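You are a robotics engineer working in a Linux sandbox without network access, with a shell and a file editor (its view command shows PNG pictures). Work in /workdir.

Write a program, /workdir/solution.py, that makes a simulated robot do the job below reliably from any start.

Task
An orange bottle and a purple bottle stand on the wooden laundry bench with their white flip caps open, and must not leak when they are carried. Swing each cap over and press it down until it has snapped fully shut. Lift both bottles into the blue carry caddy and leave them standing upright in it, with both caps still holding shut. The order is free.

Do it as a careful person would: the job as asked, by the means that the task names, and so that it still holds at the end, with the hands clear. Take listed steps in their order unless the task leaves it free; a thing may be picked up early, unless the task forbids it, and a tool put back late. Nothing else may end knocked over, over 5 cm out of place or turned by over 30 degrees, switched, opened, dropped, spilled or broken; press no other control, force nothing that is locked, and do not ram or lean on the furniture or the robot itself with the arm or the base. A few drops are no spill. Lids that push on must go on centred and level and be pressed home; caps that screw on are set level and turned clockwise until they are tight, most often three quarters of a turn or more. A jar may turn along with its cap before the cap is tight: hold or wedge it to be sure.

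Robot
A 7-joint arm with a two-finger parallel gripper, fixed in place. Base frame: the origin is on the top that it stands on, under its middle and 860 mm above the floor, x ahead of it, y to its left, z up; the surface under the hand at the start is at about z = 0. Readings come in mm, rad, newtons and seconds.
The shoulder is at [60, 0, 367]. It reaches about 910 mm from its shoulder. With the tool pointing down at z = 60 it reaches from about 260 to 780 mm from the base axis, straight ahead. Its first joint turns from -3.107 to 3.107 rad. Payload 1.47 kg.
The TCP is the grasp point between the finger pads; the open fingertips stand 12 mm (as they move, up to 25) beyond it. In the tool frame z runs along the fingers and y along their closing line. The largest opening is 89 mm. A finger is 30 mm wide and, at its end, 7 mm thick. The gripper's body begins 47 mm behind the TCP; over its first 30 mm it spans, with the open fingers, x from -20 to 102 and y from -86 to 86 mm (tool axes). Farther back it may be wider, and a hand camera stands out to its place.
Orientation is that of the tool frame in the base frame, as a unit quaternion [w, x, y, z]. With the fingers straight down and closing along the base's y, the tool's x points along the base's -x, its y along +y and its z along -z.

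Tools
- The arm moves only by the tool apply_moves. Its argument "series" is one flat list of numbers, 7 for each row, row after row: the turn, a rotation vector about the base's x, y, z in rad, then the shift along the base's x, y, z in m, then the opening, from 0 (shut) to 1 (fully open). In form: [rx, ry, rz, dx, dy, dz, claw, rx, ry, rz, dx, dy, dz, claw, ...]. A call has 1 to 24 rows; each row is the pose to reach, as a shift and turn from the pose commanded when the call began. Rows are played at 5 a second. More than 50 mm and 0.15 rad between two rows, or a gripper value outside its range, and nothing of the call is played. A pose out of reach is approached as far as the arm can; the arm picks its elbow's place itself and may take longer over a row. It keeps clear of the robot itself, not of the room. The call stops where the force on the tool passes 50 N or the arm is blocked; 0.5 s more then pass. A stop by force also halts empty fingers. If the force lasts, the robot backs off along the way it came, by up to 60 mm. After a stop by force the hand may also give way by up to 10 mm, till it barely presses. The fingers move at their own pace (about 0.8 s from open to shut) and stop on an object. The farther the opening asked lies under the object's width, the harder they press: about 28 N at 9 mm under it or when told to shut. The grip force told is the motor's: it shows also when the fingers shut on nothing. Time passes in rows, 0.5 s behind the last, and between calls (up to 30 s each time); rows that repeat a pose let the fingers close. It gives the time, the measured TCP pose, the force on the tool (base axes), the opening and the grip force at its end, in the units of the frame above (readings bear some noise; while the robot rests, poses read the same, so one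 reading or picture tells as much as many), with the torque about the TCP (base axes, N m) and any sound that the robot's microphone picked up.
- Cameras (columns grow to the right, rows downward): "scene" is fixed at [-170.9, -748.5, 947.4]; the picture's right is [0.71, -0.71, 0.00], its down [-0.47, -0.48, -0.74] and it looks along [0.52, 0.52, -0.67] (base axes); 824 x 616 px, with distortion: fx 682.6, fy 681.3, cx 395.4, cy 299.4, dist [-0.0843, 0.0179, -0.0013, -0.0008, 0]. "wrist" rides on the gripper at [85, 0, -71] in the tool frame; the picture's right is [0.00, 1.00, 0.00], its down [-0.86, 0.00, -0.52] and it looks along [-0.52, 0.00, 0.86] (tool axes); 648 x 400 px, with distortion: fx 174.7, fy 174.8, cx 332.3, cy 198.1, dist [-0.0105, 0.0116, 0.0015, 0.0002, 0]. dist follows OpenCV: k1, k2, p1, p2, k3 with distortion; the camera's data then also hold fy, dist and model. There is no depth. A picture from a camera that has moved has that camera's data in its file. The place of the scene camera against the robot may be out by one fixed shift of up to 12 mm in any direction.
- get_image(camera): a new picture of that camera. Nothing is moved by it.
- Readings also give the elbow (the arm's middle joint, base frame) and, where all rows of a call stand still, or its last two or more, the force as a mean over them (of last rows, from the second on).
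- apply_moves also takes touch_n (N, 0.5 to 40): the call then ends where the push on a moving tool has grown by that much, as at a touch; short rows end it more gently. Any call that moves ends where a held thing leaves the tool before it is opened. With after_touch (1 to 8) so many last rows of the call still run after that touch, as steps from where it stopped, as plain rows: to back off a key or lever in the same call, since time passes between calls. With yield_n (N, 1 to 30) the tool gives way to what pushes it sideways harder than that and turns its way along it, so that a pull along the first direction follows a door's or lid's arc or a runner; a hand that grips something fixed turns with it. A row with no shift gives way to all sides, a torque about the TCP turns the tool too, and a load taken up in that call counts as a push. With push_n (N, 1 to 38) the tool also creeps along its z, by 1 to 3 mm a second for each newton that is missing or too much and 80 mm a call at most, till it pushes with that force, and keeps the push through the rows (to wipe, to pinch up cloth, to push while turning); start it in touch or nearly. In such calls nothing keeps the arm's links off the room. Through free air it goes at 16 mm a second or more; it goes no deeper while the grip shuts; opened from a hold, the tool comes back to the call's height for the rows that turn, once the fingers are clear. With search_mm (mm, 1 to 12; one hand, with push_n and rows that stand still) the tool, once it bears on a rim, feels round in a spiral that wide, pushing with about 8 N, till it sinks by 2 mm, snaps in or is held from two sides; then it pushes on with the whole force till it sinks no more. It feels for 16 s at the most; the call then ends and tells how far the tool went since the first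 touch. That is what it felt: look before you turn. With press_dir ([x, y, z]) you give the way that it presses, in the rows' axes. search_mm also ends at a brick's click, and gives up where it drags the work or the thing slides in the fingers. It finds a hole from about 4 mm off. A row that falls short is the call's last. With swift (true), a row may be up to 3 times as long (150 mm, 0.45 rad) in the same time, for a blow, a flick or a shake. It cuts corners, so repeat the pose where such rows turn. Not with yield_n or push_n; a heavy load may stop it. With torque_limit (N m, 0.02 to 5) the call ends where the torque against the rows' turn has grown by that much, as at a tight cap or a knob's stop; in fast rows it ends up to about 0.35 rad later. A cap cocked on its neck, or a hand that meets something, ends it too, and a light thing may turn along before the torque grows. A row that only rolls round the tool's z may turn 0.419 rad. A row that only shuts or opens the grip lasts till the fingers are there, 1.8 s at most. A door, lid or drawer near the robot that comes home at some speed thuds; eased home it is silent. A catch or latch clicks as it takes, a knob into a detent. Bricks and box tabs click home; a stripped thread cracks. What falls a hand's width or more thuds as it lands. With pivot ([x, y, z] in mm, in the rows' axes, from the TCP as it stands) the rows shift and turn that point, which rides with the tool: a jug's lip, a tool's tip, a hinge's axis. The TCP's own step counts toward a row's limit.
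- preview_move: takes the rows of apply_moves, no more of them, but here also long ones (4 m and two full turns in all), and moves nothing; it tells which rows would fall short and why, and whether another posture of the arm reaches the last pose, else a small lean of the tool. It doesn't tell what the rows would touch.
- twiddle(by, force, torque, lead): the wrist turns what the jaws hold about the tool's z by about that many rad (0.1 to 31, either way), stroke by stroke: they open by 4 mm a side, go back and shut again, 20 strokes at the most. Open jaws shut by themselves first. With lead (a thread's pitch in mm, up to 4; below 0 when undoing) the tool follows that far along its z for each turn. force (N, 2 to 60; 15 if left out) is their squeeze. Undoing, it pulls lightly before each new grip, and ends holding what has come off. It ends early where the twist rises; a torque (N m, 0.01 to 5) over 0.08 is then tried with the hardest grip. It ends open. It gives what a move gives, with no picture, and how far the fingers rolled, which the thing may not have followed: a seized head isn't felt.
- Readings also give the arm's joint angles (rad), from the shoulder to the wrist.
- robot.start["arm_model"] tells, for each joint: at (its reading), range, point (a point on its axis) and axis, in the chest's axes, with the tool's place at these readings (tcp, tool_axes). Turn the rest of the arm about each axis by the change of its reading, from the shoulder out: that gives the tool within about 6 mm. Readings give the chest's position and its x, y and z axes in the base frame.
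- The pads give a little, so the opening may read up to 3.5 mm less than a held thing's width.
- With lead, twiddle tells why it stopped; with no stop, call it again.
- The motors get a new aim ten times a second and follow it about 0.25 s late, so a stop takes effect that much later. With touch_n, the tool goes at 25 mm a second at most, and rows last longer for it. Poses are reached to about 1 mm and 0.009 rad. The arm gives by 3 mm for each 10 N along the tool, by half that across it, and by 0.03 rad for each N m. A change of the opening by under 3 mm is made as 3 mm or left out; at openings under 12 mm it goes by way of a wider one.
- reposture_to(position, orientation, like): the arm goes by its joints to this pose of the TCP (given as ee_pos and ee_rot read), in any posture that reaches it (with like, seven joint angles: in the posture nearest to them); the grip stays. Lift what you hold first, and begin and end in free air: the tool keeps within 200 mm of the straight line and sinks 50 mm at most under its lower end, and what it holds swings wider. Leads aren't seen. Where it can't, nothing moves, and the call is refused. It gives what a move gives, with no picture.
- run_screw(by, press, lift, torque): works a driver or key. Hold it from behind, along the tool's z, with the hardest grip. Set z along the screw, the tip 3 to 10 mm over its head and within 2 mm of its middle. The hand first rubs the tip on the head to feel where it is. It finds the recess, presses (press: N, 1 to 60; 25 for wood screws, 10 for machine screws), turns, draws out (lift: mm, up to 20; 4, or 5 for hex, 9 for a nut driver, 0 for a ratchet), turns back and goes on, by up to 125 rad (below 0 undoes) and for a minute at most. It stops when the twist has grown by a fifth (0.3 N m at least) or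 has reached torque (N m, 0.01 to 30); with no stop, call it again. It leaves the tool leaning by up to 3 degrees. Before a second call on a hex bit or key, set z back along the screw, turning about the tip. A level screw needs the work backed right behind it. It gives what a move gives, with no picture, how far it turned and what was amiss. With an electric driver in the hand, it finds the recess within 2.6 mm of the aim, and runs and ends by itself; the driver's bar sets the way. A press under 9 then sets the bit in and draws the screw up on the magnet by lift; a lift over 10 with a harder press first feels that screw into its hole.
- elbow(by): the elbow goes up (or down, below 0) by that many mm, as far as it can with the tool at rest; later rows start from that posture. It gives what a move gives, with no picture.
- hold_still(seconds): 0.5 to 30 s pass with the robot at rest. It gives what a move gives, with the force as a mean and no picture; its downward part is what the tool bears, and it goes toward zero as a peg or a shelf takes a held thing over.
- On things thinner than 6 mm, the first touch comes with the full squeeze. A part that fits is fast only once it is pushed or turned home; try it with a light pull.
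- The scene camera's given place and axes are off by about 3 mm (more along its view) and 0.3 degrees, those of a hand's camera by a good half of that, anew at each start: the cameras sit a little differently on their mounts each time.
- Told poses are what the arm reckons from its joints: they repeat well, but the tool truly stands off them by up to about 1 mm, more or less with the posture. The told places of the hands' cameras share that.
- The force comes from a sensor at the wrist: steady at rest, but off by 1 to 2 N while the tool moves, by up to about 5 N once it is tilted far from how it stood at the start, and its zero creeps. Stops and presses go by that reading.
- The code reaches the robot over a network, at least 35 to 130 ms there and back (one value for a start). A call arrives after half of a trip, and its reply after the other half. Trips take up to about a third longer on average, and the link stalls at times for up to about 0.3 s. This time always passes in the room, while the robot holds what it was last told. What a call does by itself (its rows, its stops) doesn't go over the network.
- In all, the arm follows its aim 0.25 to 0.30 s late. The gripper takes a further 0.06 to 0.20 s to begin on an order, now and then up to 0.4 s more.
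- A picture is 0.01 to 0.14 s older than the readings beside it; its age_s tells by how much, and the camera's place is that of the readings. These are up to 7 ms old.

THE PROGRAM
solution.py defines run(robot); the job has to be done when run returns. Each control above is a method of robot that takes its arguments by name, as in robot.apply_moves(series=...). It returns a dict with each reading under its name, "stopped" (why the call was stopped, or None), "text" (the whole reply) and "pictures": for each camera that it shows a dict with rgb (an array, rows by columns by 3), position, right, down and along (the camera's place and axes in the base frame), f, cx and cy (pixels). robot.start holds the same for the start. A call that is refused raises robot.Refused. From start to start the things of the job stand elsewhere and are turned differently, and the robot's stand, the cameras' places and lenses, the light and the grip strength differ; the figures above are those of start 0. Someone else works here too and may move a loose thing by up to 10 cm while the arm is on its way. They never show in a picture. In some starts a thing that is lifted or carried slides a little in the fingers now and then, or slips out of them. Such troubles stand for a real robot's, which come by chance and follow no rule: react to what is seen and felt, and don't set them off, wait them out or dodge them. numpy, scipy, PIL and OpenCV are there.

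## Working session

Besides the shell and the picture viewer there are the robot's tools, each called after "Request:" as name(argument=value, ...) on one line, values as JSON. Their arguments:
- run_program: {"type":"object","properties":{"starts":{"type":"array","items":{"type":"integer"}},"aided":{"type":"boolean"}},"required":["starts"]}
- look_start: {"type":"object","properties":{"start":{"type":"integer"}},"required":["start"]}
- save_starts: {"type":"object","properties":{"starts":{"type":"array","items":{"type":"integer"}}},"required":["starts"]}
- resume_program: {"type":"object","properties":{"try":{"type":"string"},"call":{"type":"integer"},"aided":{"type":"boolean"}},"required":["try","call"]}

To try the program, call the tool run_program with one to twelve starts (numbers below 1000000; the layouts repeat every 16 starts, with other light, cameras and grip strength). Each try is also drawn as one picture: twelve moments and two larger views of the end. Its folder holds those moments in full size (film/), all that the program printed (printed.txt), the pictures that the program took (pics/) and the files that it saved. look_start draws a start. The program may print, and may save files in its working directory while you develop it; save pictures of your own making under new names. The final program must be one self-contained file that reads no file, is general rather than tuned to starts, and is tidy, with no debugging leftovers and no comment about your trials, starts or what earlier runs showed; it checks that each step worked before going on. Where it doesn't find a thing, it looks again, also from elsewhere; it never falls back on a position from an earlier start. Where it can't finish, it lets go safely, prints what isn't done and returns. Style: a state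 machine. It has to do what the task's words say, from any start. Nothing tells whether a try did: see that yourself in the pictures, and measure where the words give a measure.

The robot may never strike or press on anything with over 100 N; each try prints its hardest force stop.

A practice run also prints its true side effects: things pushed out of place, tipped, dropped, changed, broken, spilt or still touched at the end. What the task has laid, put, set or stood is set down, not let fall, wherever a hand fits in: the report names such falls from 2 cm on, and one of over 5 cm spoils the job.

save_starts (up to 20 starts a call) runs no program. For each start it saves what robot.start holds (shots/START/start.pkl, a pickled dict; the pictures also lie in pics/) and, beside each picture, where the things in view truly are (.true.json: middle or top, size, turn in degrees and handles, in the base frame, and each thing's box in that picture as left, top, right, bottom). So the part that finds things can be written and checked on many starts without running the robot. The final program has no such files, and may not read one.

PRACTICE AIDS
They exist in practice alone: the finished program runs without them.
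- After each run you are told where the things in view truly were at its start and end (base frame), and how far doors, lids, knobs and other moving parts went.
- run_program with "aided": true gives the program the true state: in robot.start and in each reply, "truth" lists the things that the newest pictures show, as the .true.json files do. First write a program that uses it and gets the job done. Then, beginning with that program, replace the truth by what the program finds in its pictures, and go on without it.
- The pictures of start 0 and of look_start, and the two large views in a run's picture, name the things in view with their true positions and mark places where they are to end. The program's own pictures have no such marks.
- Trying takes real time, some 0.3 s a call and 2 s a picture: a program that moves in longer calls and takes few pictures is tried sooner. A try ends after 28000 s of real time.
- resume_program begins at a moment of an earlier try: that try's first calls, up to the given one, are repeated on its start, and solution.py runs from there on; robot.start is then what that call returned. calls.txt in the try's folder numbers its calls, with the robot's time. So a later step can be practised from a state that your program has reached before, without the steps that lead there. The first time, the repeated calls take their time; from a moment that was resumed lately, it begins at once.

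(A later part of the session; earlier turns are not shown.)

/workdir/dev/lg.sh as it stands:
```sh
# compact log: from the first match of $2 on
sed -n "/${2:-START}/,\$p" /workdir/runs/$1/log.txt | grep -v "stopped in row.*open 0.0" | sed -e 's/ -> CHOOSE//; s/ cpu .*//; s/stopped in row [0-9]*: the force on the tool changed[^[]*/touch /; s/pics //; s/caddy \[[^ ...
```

```bash
cd /workdir/dev; f(){ grep -v "^[0-9.]*  *\. \|reach index" ../runs/$1/log.txt | sed -e 's/ pics//; s/ yaw.*->/ ->/; s/cpu [0-9.]* //; s/caddy.*err [^a-z]*//' | cut -c1-150 | awk -v a=$2 -v b=$3 '$1>=a && $1<=b' | uniq; }; f 025_start64 108 134 | head -8; echo; f 025_start71 345 470 | head -24; echo; f 025_start71 120 162; sh lg.sh 025_start71 | tail -22
```

```text
108.0 DRAG [16] lean 0  purple [ 348.7 -213.7   23. ] -> CHOOSE J [-1.9 -0.4  1.4  2.6  0.7  0.7 -0.4] E [150.  87. 637.]
109.3 INSPECT [17] lean -0  purple [ 346.4 -216.1   20. ] -> CHOOSE J [-1.8 -0.5  1.1  2.5  0.6  1.  -0.5] E [133. 117. 631.]
130.4      stopped in row 6: the force on the tool changed by as much as was aske [] z 77.9 F [-0.4, 0.5, 0.0] open 67.5
133.2 STAND_UP [18, 19] lean 76  purple [ 368.2 -220.3   61. ] -> CHOOSE J [-3.1 -2.   2.   2.4  3.   2.9 -2.3] E [318. -28. 221.]
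133.2 UNWIND [] lean 76  purple [ 368.2 -220.3   61. ] -> CHOOSE J [-3.1 -2.   2.   2.4  3.   2.9 -2.3] E [318. -28. 221.]
133.2 INSPECT [] lean 76  -> CHOOSE J [-3.1 -2.   2.   2.4  3.   2.9 -2.3] E [318. -28. 221.]
133.2 SEARCH [20, 21] lean 76  -> CHOOSE J [-3.1 -2.   2.   2.4  3.   2.9 -2.3] E [318. -28. 221.]
133.2 SEARCH [22] lean 76  purple [ 396.1 -207.4   61. ] -> CHOOSE J [-3.1 -2.   2.   2.4  3.   2.9 -2.3] E [318. -28. 221.]

345.1 PUT_BACK [] lean -17  purple [544.3  34.2  61. ] -> CHOOSE J [ 0.9  0.5 -0.9  1.8  0.2  1.3 -0.6] E [195.  96. 614.]
347.4 MEASURE_CADDY [46] lean 30  purple [544.3  34.2  61. ] -> CHOOSE J [ 0.5  0.7 -0.8  1.4  0.8  0.7 -0.4] E [270.  81. 562.]
349.4 INSPECT [47] lean 0  purple [533.8  33.   20. ] -> CHOOSE J [ 1.1  0.3 -1.   2.1  0.3  0.9 -0.2] E [153.  74. 640.]
371.6      stopped in row 6: the force on the tool changed by as much as was aske [] z 75.5 F [0.1, 0.2, -2.5] open 67.5
374.6 STAND_UP [48, 49] lean 55  purple [553.6  58.   61. ] -> CHOOSE J [ 1.8  1.1 -1.1  2.6  3.   0.6 -1.7] E [ 45. 278. 471.]
377.8 UNWIND [] lean 38  purple [553.6  58.   61. ] -> CHOOSE J [ 3.   0.2 -2.8  2.3  2.8 -0.4 -2.6] E [ 57.  16. 664.]
384.5 MEASURE_CADDY [50] lean 30  purple [553.6  58.   61. ] -> CHOOSE J [ 2.9 -1.1 -2.1  0.7  2.2 -1.2 -2.8] E [331. -34. 484.]
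386.7 INSPECT [51] lean 0  purple [559.7  55.1  61. ] -> CHOOSE J [ 2.7 -0.9 -2.1  1.4  2.4 -1.3 -2.6] E [305. -58. 526.]
397.2 FOLD_CAP [52] lean 0  purple [560.5  54.   61. ] -> PRESS_CAP J [ 2.6 -1.4 -1.7  1.5  1.8 -1.5 -3. ] E [ 333. -106.  420.]
399.7      stopped in row 10: the force on the tool changed by as much as was ask [] z 154.9 F [-0.5, 0.2, -0.7] open 0.0
402.5 PRESS_CAP [] lean -0  purple [560.5  54.   61. ] -> CHOOSE J [ 2.6 -1.4 -1.5  1.4  1.7 -1.7 -3.1] E [339. -92. 414.]
405.0 INSPECT [53] lean -0  purple [559.9  56.2  61. ] -> CHOOSE J [ 2.6 -1.2 -1.7  1.3  2.  -1.5 -2.5] E [325. -91. 467.]
419.5 GRIP [54, 55] lean -10  purple [563.3  58.8  61. ] -> CARRY J [ 2.6 -1.2 -2.1  1.5  2.2 -1.  -0.7] E [ 325. -104.  454.]
419.5 CARRY [] lean -10  purple [563.3  58.8  61. ] -> PUT_BACK J [ 2.6 -1.2 -2.1  1.5  2.2 -1.  -0.7] E [ 325. -104.  454.]
424.8      stopped in row 2: the force on the tool changed by as much as was aske [] z 98.5 F [-0.2, 0.6, -0.5] open 39.2
427.8 PUT_BACK [] lean -10  purple [563.1  58.9  61. ] -> CHOOSE J [ 2.6 -1.1 -2.   1.4  2.2 -1.1 -0.7] E [ 312. -104.  485.]
431.9 INSPECT [56] lean 0  purple [559.   55.5  61. ] -> CHOOSE J [ 2.6 -1.2 -1.7  1.3  2.  -1.5 -2.4] E [327. -87. 466.]
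445.7 GRIP [57, 58] lean -10  purple [562.   59.2  61. ] -> CARRY J [ 2.6 -1.2 -2.1  1.5  2.2 -1.  -0.8] E [ 324. -107.  452.]
445.7 CARRY [] lean -10  purple [562.   59.2  61. ] -> PUT_BACK J [ 2.6 -1.2 -2.1  1.5  2.2 -1.  -0.8] E [ 324. -107.  452.]
451.1      stopped in row 2: the force on the tool changed by as much as was aske [] z 97.4 F [-0.8, 0.3, -0.7] open 39.5
453.9 PUT_BACK [] lean -10  purple [562.1  59.2  61. ] -> CHOOSE J [ 2.6 -1.1 -2.   1.4  2.2 -1.2 -0.8] E [ 313. -106.  482.]
457.6 INSPECT [59] lean -0  purple [558.9  56.1  61. ] -> CHOOSE J [ 2.6 -1.2 -1.7  1.3  2.  -1.5 -2.4] E [327. -86. 468.]
460.8 INSPECT [60] lean 20  orange [231.6  78.9  66. ] -> CHOOSE J [ 2.2 -0.3 -1.   2.6  2.6 -1.1 -0.4] E [131. -17. 656.]

120.8 STAND_UP [15, 16] lean -38  purple [443.5  -1.8  20. ] -> CHOOSE J [ 0.1  0.8  0.1  1.7 -0.3  1.4 -0.2] E [297.  35. 544.]
123.6 INSPECT [17] lean 0  purple [451.3 -55.3  20. ] -> CHOOSE J [-0.  -0.2  0.   2.5  0.   0.8 -0. ] E [ 64.   1. 665.]
126.0 INSPECT [18] lean -0  purple [452.2 -54.1  20. ] -> CHOOSE J [-0.1 -0.1 -0.1  2.4 -0.   0.8  0. ] E [ 76.  -4. 664.]
148.1      stopped in row 4: the arm was blocked (hand on something outside); the [] z 85.5 F [-0.1, 0.2, -2.2] open 67.5
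151.1 STAND_UP [19, 20] lean 55  purple [472.9 -58.1  61. ] -> CHOOSE J [ 1.   0.7 -0.3  2.7  1.3 -0.8  0.4] E [193. 188. 555.]
154.6 INSPECT [21] lean 0  purple [476.5 -65.   61. ] -> CHOOSE J [-0.3  0.4  0.3  1.8  3.  -1.  -3. ] E [221. -42. 614.]
160.9 UNWIND [] lean 0  purple [476.5 -65.   61. ] -> CHOOSE J [-0.1 -0.3  0.   2.3  0.   1.1 -0. ] E [ 20.   3. 662.]
730.0 reach index None of 2
730.0 GRIP lean -0 purple [556.6 56.2 61. ] yaw -103 flap 0 up S err [-3.4 -1.8] -3
730.0 reach index None of 2
730.0 GRIP lean -0 purple [556.6 56.2 61. ] yaw -103 flap 0 up S err [-3.4 -1.8] -3
742.3 GRIP [96, 97] lean -10 orange [231.1 78.8 66. ] yaw 15 flap 0 up S err [-1.9 -1.2] -1 -> CARRY
742.3 CARRY lean -10 cerr [-0.5 2.9] -0.4 orange [231.1 78.8 66. ] yaw 15 flap 0 up S -> PUT_BACK
747.1 touch z 141.1 F [-0.3, 0.4, -0.7] open 33.5
748.7 . [233.5 80.1 141. ] open 53.2
750.1 . [233.6 79.7 215.9] open 53.2
750.1 PUT_BACK lean -10 orange [230.8 79.4 66. ] yaw 15 flap 0 up S err [-2.2 -0.6] -1
753.6 INSPECT [98] lean 20 orange [231.9 80.9 66. ] yaw -163 flap 0 up S err [-1.1 0.9] 1
753.6 reach index 1 of 3
765.0 GRIP [99, 100] lean -10 orange [231.1 79.4 66. ] yaw -161 flap 0 up S err [-1.9 -0.6] 3 -> CARRY
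765.0 CARRY lean -10 cerr [-0.5 2.9] -0.4 orange [231.1 79.4 66. ] yaw -161 flap 0 up S -> PUT_BACK
769.5 touch z 141.3 F [-0.1, 0.4, -0.5] open 33.5
771.1 . [234.1 80.3 141.3] open 53.2
772.5 . [234.1 80. 216.8] open 53.2
772.5 PUT_BACK lean -10 orange [231.6 80.1 66. ] yaw -161 flap 0 up S err [-1.4 0.1] 3
772.5 reach index 1 of 16
775.8 INSPECT [101] lean 20 orange [232.1 81.1 66. ] yaw -167 flap 0 up S err [-0.9 1.1] -3
779.9 INSPECT [102] lean -1 purple [556.2 56.4 61. ] yaw -101 flap 0 up S err [-3.8 -1.6] -1
781.5 FINISH lean -0 orange [232.1 81.1 66. ] yaw -167 flap 0 up S err [-0.9 1.1] -3 -> DONE
```

```bash
cd /workdir; ls dev; wc -l dev/p*.py; cat dev/mk.sh; cat dev/p0_head.py dev/p1_shapes.py
```

```text
base.py
data.py
devcollar.py
devdrop.py
devlay.py
devlog.py
e1.py
e2.py
e3.py
ed.py
ev_b.py
ev_c.py
ev_f.py
ev_h.py
ev_l.py
ev_r.py
ev_r2.py
ev_s.py
ld.py
lg.sh
mk.sh
old
ov_b.py
ov_c.py
ov_n.py
p0_head.py
p1_shapes.py
p2_vision.py
p3_arm.py
p4_plan.py
p5_job.py
pics.py
probe.py
probe2.py
sheet.py
stub_job.py
vis.py
   36 dev/p0_head.py
  148 dev/p1_shapes.py
  276 dev/p2_vision.py
  179 dev/p3_arm.py
  311 dev/p4_plan.py
  519 dev/p5_job.py
   10 dev/pics.py
   12 dev/probe.py
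    8 dev/probe2.py
 1499 total
cd /workdir/dev; cat p0_head.py p1_shapes.py p2_vision.py p3_arm.py p4_plan.py p5_job.py $1 > ../solution.py; python -m py_compile ../solution.py && wc -l ../solution.py
"""Snap the flip caps of two bottles shut and stand the bottles in the carry caddy.

Lengths are in mm and angles in rad, in the robot's base frame. A hand pose is
[x, y, z, heading, lean]: the TCP, the bearing of the hand's camera side, and how far
the fingers tilt from straight down toward that bearing. The closing line stays level.
"""
import itertools
from collections import Counter, deque
from dataclasses import dataclass, field
from enum import Enum, auto

import cv2
import numpy as np
from scipy.spatial.transform import Rotation

UP = np.array([0.0, 0.0, 1.0])
rad = np.radians


def wrap(angle):
    return (angle + np.pi) % (2 * np.pi) - np.pi


def bearing(angle):
    return np.array([np.cos(angle), np.sin(angle), 0.0])


def yaw_of(rot):
    return np.arctan2(rot[1, 0], rot[0, 0])


def about_z(angle):
    c, s = np.cos(angle), np.sin(angle)
    return np.array([[c, -s, 0], [s, c, 0], [0, 0, 1]])


# ---------------------------------------------------------------- shapes of the things

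CAP_RADIUS, COLLAR_HEIGHT, FLAP_THICKNESS = 17.0, 21.0, 8.0
HALF_WIDTH, HALF_DEPTH = 34.0, 20.0
PRESS_FORCES = (22, 28, 33)


def oval(a, b, z, power=2.0, count=24):
    t = np.linspace(0, 2 * np.pi, count, endpoint=False)
    c, s = np.cos(t), np.sin(t)
    return np.c_[a * np.sign(c) * abs(c) ** (2 / power), b * np.sign(s) * abs(s) ** (2 / power),
                 np.full(count, z)]


def rounded_rectangle(a, b, radius, z):
    arcs = oval(radius, radius, z, count=20) @ about_z(np.pi / 20)
    return arcs + np.sign(arcs) * [a - radius, b - radius, 0]


def rectangle_distance(x, y, a, b, radius):
    dx, dy = abs(x) - a + radius, abs(y) - b + radius
    return corner_distance(dx, dy) - radius


def corner_distance(u, v):
    """Signed distance to the quadrant where both u and v are negative."""
    return np.hypot(np.maximum(u, 0), np.maximum(v, 0)) + np.minimum(np.maximum(u, v), 0)


FLAP = np.vstack([oval(CAP_RADIUS, CAP_RADIUS, 0), oval(CAP_RADIUS, CAP_RADIUS, FLAP_THICKNESS),
                  [[-5, -20, 5], [5, -20, 5]]]) - [0, CAP_RADIUS, 0]


@dataclass(eq=False)
class Bottle:
    """Own frame: origin under the middle, x along the broad face, the hinge on the +y side."""
    colour: str
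    height: float           # top of the collar, where the flap is hinged
    profile: tuple          # (z, half width, half depth) of the body
    squareness: float
    pos: np.ndarray = None
    rot: np.ndarray = None
    flap: float = rad(70)
    snapped: bool = False
    shaken: bool = False                            # fallen or slid since its cap was last pressed
    snap_force: float = PRESS_FORCES[-1]            # a press that is known to be enough
    views: list = field(default_factory=list)       # close views since anything was last handled
    false_leads: list = field(default_factory=list)
    blocked_leans: list = field(default_factory=list)      # grips that met something where it now lies
    tries: Counter = field(default_factory=Counter)
    rightings: int = 0
    useless_grips: int = 0                          # grips with which no place in the caddy was reached
    given_up: bool = False

    def __post_init__(self):
        self.body = np.vstack([oval(a, b, z, self.squareness) for z, a, b in self.profile])
        self.collar = np.vstack([oval(CAP_RADIUS, CAP_RADIUS, self.height - drop)
                                 for drop in (0, COLLAR_HEIGHT)])
        across = np.linspace(-28, 28, 5)
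        bulge = HALF_DEPTH * (1 - abs(across / HALF_WIDTH) ** self.squareness) ** (1 / self.squareness)
        self.label = np.array([[x, y, z] for x, y in zip(across, bulge) for z in (14, self.height - 44)])
        self.outline = np.vstack([oval(HALF_WIDTH, HALF_DEPTH, z, self.squareness, 16)
                                  for z in (0, 40, self.height - 35)])

    @property
    def upright(self):
        return self.rot[2, 2] > 0.99

    @property
    def lying(self):
        return self.rot[2, 2] < 0.5

    @property
    def sealed(self):
        return self.snapped and not self.shaken

    @property
    def yaw(self):
        return yaw_of(self.rot)

    @property
    def middle(self):
        return self.pos + self.rot[:, 2] * self.height / 2

    @property
    def top(self):
        return self.pos + self.rot[:, 2] * self.height

    def lid(self, angle):
        """Points of the flap and its thumb tab when it stands open by this angle."""
        c, s = np.cos(angle), np.sin(angle)
        return FLAP @ np.array([[1, 0, 0], [0, c, -s], [0, s, c]]) + [0, CAP_RADIUS, self.height]

    def distance(self, points):
        x, y, z = np.moveaxis((points - self.pos) @ self.rot, -1, 0)
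        body = corner_distance(rectangle_distance(x, y, HALF_WIDTH, HALF_DEPTH, 12),
                               np.maximum(z - self.height + COLLAR_HEIGHT, -z))
        top = self.height + FLAP_THICKNESS + 32 * np.sin(min(self.flap, np.pi / 2))
        return np.minimum(body, corner_distance(np.hypot(x, y) - 23, np.maximum(z - top, -z)))


def make_bottles():
    return [Bottle("orange", 132, ((0, 31, 17), (4, 34, 20), (96, 34, 20), (105, 31, 19), (111, 18, 16)), 4.0),
            Bottle("purple", 122, ((0, 28, 16), (5, 31, 18), (50, 34, 20), (80, 33, 19.5), (92, 28, 18),
                                   (101, 17, 16)), 2.3)]


class Caddy:
    """Own frame: origin under the middle, x along the divider that carries the handle."""
    RIM, FLOOR, HANDLE = 121.0, 4.0, 210.0
    TUB = np.vstack([rounded_rectangle(178, 128, 28, RIM - 2), rounded_rectangle(162, 112, 22, 0)])
    DIVIDER = np.array([[x * side, y, z] for x, z in ((174, RIM), (104, HANDLE - 4), (90, HANDLE))
                        for side in (-1, 1) for y in (-5, 5)])

    def __init__(self):
        self.pos = self.rot = None
        self.measured = False

    @property
    def place(self):
        return np.r_[self.pos[:2], yaw_of(self.rot)]

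    def local(self, points):
        return (points - self.pos) @ self.rot

    def contains(self, points, margin=0):
        return (abs(self.local(points)[..., :2]) < np.array([170, 120]) + margin).all(-1)

    def distance(self, points):
        x, y, z = np.moveaxis(self.local(points), -1, 0)
        outside = rectangle_distance(x, y, 180, 130, 28)
        inset = 21 - 13 * np.clip(z / self.RIM, 0, 1)
        wall = corner_distance(np.maximum(outside, -outside - inset), z - self.RIM)
        above = np.maximum(z - self.HANDLE, 0.68 * (z - self.HANDLE) + 0.73 * (abs(x) - 100))
        divider = corner_distance(np.maximum(abs(y) - 6, abs(x) - 178), above)
        return np.minimum(wall, divider)


class Stand:
    """The robot's own mounting plate and column."""

    @staticmethod
    def distance(points):
        x, y, z = np.moveaxis(points, -1, 0)
        plate = corner_distance(rectangle_distance(x, y - 33, 138, 172, 2), z - 100)
        return np.minimum(plate, np.hypot(x - 60, y) - 65)
```

```bash
cd /workdir; cat dev/p2_vision.py
```

```text
# ---------------------------------------------------------------- seeing

ON_EDGE, ON_BODY, ON_CAP, ON_LABEL = (tuple(row) for row in np.eye(4))
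EDGE_WEIGHT = 5.0
ON_FACE, ON_SIDE = np.pi / 2, 0.0       # rolls of a bottle that has tipped over


def ramp(value, low, high):
    return np.clip((value - low) / (high - low), 0, 1)


def closed(image, width):
    """The image with its dark gaps of less than this many pixels filled."""
    width = int(width) // 2 * 2 + 1
    return cv2.morphologyEx(image, cv2.MORPH_CLOSE, np.ones((width, width), np.uint8))


class View:
    """An undistorted picture with, for each colour, how much every pixel looks like it (0 to 1)."""

    def __init__(self, picture, on_hand):
        self.on_hand = on_hand
        self.origin = np.asarray(picture["position"], float)
        self.axes = np.array([picture["right"], picture["down"], picture["along"]], float)
        self.focal = np.array([picture["f"], picture.get("fy", picture["f"])])
        self.centre = np.array([picture["cx"], picture["cy"]])
        matrix = np.r_[np.c_[np.diag(self.focal), self.centre], [[0, 0, 1]]]
        rgb = cv2.undistort(np.ascontiguousarray(picture["rgb"]), matrix,
                            np.asarray(picture.get("dist", np.zeros(5)), float))
        rgb = cv2.GaussianBlur(rgb.astype(np.float32), (0, 0), 0.7)
        if on_hand:
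            rgb[int(self.centre[1] + 0.72 * self.focal[1]):] = 0     # the gripper's white housing
        r, g, b = np.moveaxis(rgb, 2, 0)
        bright, spread = rgb.max(2), np.ptp(rgb, axis=2)
        red, blue = np.log((r + 8) / (g + 8)), np.log((b + 8) / (g + 8))
        warm = np.log((r + 40) ** 2 / ((g + 40) * (b + 40)))
        wood = warm[(warm > 0.45) & (warm < 1.4) & (blue < -0.25) & (bright > 90)]
        warm -= max(np.median(wood) - 0.7, 0) * 0.7 if wood.size > 2000 else 0
        slope = np.hypot(*(cv2.Sobel(np.log(rgb + 30), cv2.CV_32F, *d) / 8 for d in ((1, 0), (0, 1)))).max(2)
        self.edges = slope / (slope + 0.08)
        self.lit = ramp(bright, 14, 30)
        bench = ramp(warm, 1.7, 1.4) * ramp(-blue, 0.16, 0.25) * ramp(red, 0.03, 0.09) * ramp(bright, 35, 60)
        self.bench = cv2.erode(cv2.blur(bench, (3, 3)), np.ones((9, 9), np.uint8))
        self.colours = {
            "orange": ramp(warm, 1.1, 1.4) * ramp(-blue, 0.15, 0.4),
            "purple": ramp(red, 0.18, 0.36) * ramp(blue, 0.2, 0.4),
            "blue": ramp(red, 0.2, 0.05) * ramp(blue, 0.2, 0.4),
            "white": ramp(spread, 65, 40) * ramp(spread / (bright + 1), 0.38, 0.26) * ramp(bright, 60, 110),
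        }

    def project(self, points):
        local = (points - self.origin) @ self.axes.T
        return local[..., :2] / np.maximum(local[..., 2:], 8) * self.focal + self.centre

    def at_height(self, pixel, z):
        ray = np.r_[(pixel - self.centre) / self.focal, 1] @ self.axes
        return self.origin + ray * (z - self.origin[2]) / min(ray[2], -1e-3)

    def scale(self, point):
        """Pixels to the millimetre at a point."""
        return self.focal[0] / max((point - self.origin) @ self.axes[2], 40)

    def bare(self, points):
        """How surely the bench shows through each point, so that nothing can be there."""
        last = np.array(self.lit.shape[::-1]) - 1
        pixels = self.project(points)
        columns, rows = np.moveaxis(np.clip(pixels, 0, last).astype(int), -1, 0)
        return self.bench[rows, columns] * ((pixels >= 0) & (pixels <= last)).all(-1)

    def blobs(self, colour, z, least_area, most_area):
        """Where at height z the patches of a colour lie whose area (square mm) is in range."""
        mask = closed((self.colours[colour] * self.lit > 0.5).astype(np.uint8), 5)
        _, _, stats, centroids = cv2.connectedComponentsWithStats(mask)
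        found = []
        for index in 1 + np.argsort(-stats[1:, cv2.CC_STAT_AREA])[:12]:
            point = self.at_height(centroids[index], z)
            area = stats[index, cv2.CC_STAT_AREA] / self.scale(point) ** 2
            if least_area < area < most_area and point[0] > -150 and np.hypot(*point[:2]) < 1250:
                found.append(point)
        return found[:5]


class Window:
    """The part of a view round one place, in which drawn silhouettes are scored."""

    def __init__(self, view, middle, radius, size, layers):
        self.view = view
        reach = np.array(list(itertools.product((-1, 1), repeat=3))) * radius
        corners = np.clip(view.project(middle + reach), 0, view.lit.shape[::-1])
        self.corner, extent = corners.min(0), np.ptp(corners, axis=0) + 2
        self.zoom = size / np.sqrt(extent.prod())
        warp = np.c_[np.eye(2), -self.corner] * self.zoom
        layers = np.dstack([(view.edges - 0.3) * np.float32(EDGE_WEIGHT * self.zoom), *layers])
        self.evidence = cv2.warpAffine(layers, warp, tuple((extent * self.zoom).astype(int) + 1))
        self.canvas = np.zeros_like(self.evidence)

    def score(self, parts):
        """Evidence, in pixels of the view, under convex parts that are painted far to near."""
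        self.canvas[:] = 0
        for points, paint in parts:
            pixels = np.clip((self.view.project(points) - self.corner) * self.zoom, -2e4, 2e4)
            hull = cv2.convexHull((pixels * 16).astype(np.int32))
            cv2.fillConvexPoly(self.canvas, hull, paint, shift=4)
            if paint is not ON_LABEL:
                cv2.polylines(self.canvas, [hull], True, ON_EDGE, shift=4)
        return float(np.vdot(self.canvas, self.evidence)) / self.zoom ** 2

    def area(self):
        return float(self.canvas.sum()) / self.zoom ** 2

    def overflow(self):
        """Share of the band round the last silhouette that has the thing's colour too."""
        inside = (self.canvas.sum(2) > 0).astype(np.uint8)
        width = int(np.sqrt(inside.sum()) / 4) * 2 + 3
        band = cv2.dilate(inside, np.ones((width, width), np.uint8)) > inside
        return float((self.evidence[band, 1] > 0.3).mean()) if band.any() else 1.0


def climb(score, start, steps, halvings):
    """Compass search for a maximum; a step of zero holds that value fixed."""
    best, values, steps = score(start), np.array(start, float), np.array(steps, float)
    for _ in range(halvings + 1):
        for _ in range(12):
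            before = best
            for index, sign in itertools.product(np.flatnonzero(steps), (1, -1)):
                trial = values.copy()
                trial[index] += sign * steps[index]
                value = score(trial)
                if value > best:
                    best, values = value, trial
            if best == before:
                break
        steps /= 2
    return best, values


@dataclass
class Sighting:
    pos: np.ndarray
    rot: np.ndarray
    match: float        # evidence for each pixel of the silhouette
    total: float = 0.0
    flap: float = 0.0

    def middle(self, bottle):
        return self.pos + self.rot[:, 2] * bottle.height / 2

    def offset(self, thing, points):
        """The farthest that these points of a known thing's own frame have moved over the bench."""
        return np.linalg.norm((points @ (self.rot - thing.rot).T + self.pos - thing.pos)[:, :2], axis=1).max()


class BottleFit:
    """Fits a bottle's outline, given as [x, y of its middle, floor, yaw, tip, roll, flap], to views."""

    def __init__(self, bottle, views, near=None):
        self.bottle = bottle
        middle, radius = (bottle.middle, 90) if near is None else (near, 130)
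        self.windows = [Window(view, middle, np.array([radius, radius, 100]), 230, self.evidence(view, middle))
                        for view in views]

    def evidence(self, view, middle):
        """How well each pixel suits the body, the cap and the label."""
        colour, white, blue = (view.colours[name] for name in (self.bottle.colour, "white", "blue"))
        scale = view.scale(middle + UP * 40)
        backdrop = ramp(cv2.blur(white, (int(100 * scale),) * 2), 0.35, 0.6)        # floor, wall or robot
        glossy = closed(colour, 24 * scale) * (1 - blue)                            # highlights filled in
        shaded = closed(blue * view.lit, 130 * scale) * (1 - np.max(list(view.colours.values()), axis=0))
        body = np.max([colour - 0.7 * (1 - colour) * (1 - 0.6 * np.maximum(white, blue)),
                       1.2 * glossy - 0.7, 1.2 * shaded - 0.7], axis=0)
        cap = (1.3 - backdrop) * white - 0.3 - 0.7 * np.maximum(colour, blue)
        label = 1.4 * closed(np.maximum(colour, white * (0.8 - 0.55 * backdrop)), 7) - 0.4
        return [layer * view.lit for layer in (body, cap, np.maximum(body, label))]

    def frame(self, values):
        x, y, floor, yaw, tip, roll, _ = values
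        c, s, half = np.cos(tip), np.sin(tip), self.bottle.height / 2
        rot = about_z(yaw) @ np.array([[c, 0, s], [0, 1, 0], [-s, 0, c]]) @ about_z(roll)
        return np.array([x - half * rot[0, 2], y - half * rot[1, 2], floor - (self.bottle.body @ rot[2]).min()]), rot

    def score(self, values):
        tip, roll, flap = values[4:]
        at_rest = tip == 0 or rad(15 if roll == ON_FACE else 25) < tip < rad(100)
        if not (at_rest and 0 <= flap <= rad(150)):
            return -np.inf
        bottle, (pos, rot) = self.bottle, self.frame(values)
        cap = [(bottle.collar, ON_CAP), (bottle.lid(flap), ON_CAP)]
        total = 0.0
        for window in self.windows:
            _, aside, above = (window.view.origin - pos) @ rot
            body = [(bottle.body, ON_BODY)]
            if abs(aside) > HALF_DEPTH:
                body.append((bottle.label * [1, np.sign(aside), 1], ON_LABEL))
            parts = body + cap if above > bottle.height - COLLAR_HEIGHT else cap[::-1] + body
            total += window.score([(points @ rot.T + pos, paint) for points, paint in parts])
        return total

    def best(self, seeds, steps):
        rough = [climb(self.score, seed, np.array(steps) * [1, 1, 0, 0, 0, 0, 0], 1) for seed in seeds]
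        rough.sort(key=lambda fit: -fit[0])
        score, values = max((climb(self.score, seed, np.array(steps) / 2, 3) for _, seed in rough[:4]),
                            key=lambda fit: fit[0])
        self.score(values)
        match = score / (sum(w.area() for w in self.windows) + 1) - 2 * min(w.overflow() for w in self.windows)
        return Sighting(*self.frame(values), match, score, values[6])

    def standing(self, point, floor):
        free = not self.bottle.snapped
        seeds = [np.array([*point[:2], floor, yaw, 0, 0, flap])
                 for flap in ((0, rad(70)) if free else (0,)) for yaw in np.arange(8) * np.pi / 4]
        return self.best(seeds, [8, 8, 0, 0.4, 0, 0, 0.4 * free])

    def tipped(self, point, floor, tips):
        seeds = [np.array([*point[:2], floor, yaw, tip, roll, 0])
                 for tip in tips for roll in (ON_FACE, ON_SIDE) for yaw in np.arange(12) * np.pi / 6]
        return self.best(seeds, [12, 12, 0, 0.3, 0.2 * (len(tips) > 1), 0, 0])

    def as_known(self):
        """The best fit close to where the bottle is thought to be."""
        bottle = self.bottle
        if bottle.upright:
            seed = np.array([*bottle.pos, bottle.yaw, 0, 0, bottle.flap])
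            return self.best([seed], [6, 6, 0, 0.3, 0, 0, 0.2 * (not bottle.snapped)])
        depth = len(self.windows) - 1
        yaw, tip, _ = Rotation.from_matrix(bottle.rot).as_euler("ZYZ")
        seeds = [np.array([*bottle.middle[:2], 0, yaw, tip, roll, 0]) for roll in (ON_FACE, ON_SIDE)]
        return self.best(seeds, [8, 8, 6 * depth, 0.2, 0.15 * depth, 0, 0])

    def flap_stands_open(self):
        """Whether a raised flap, hinged on either side, explains the views clearly better than a shut one."""
        def score(turn, flap):
            return self.score(np.array([*self.bottle.pos, self.bottle.yaw + turn, 0, 0, flap]))

        shut = score(0, 0)
        return max(score(turn, rad(flap)) for turn in (0, np.pi) for flap in (40, 70, 100)) > 1.05 * shut


def fit_caddy(view, seeds):
    """The best sighting of the caddy that is reached from seeds [x, y, yaw]."""
    colours = view.colours
    in_front = np.maximum(colours["orange"], colours["purple"])
    if not view.on_hand:
        in_front = np.maximum(in_front, colours["white"])       # the arm
    evidence = (colours["blue"] - 1 + np.maximum(colours["blue"], in_front)) * view.lit
    window = Window(view, np.r_[seeds[0][:2], 100], np.array([320, 320, 110]), 380, [evidence])

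    def score(values):
        rot, pos = about_z(values[2]), np.r_[values[:2], 0]
        return window.score([(points @ rot.T + pos, ON_BODY) for points in (Caddy.TUB, Caddy.DIVIDER)])

    _, values = max((climb(score, seed, [24, 24, 0.16], 1) for seed in seeds), key=lambda fit: fit[0])
    _, values = climb(score, values, [6, 6, 0.04], 3)
    return Sighting(np.r_[values[:2], 0], about_z(values[2]), score(values) / (window.area() + 1))


def find_caddy(views):
    sightings = [fit_caddy(view, [np.r_[point[:2], yaw] for yaw in np.arange(4) * np.pi / 4])
                 for view in views for point in view.blobs("blue", 90, 30000, 250000)]
    return max((seen for seen in sightings if seen.match > 0.45), key=lambda seen: seen.match, default=None)


def find_bottle(bottle, view, caddy):
    """The places where the view may show the bottle, standing, leaning or lying, the likeliest first."""
    fits = []
    for point in view.blobs(bottle.colour, 65, 200, 16000):
        fit = BottleFit(bottle, [view], point)
        floor = Caddy.FLOOR * caddy.contains(point)
        fits += [fit.standing(point, floor), fit.tipped(point, floor, rad([28, 50])),
                 fit.tipped(view.at_height(view.project(point), HALF_DEPTH), floor, [np.pi / 2])]
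    sightings = []
    for seen in sorted(fits, key=lambda seen: -seen.total):
        if all(np.linalg.norm(seen.middle(bottle) - other.middle(bottle)) > 110 for other in sightings):
            sightings.append(seen)
    return sorted(sightings, key=lambda seen: -seen.match)
```

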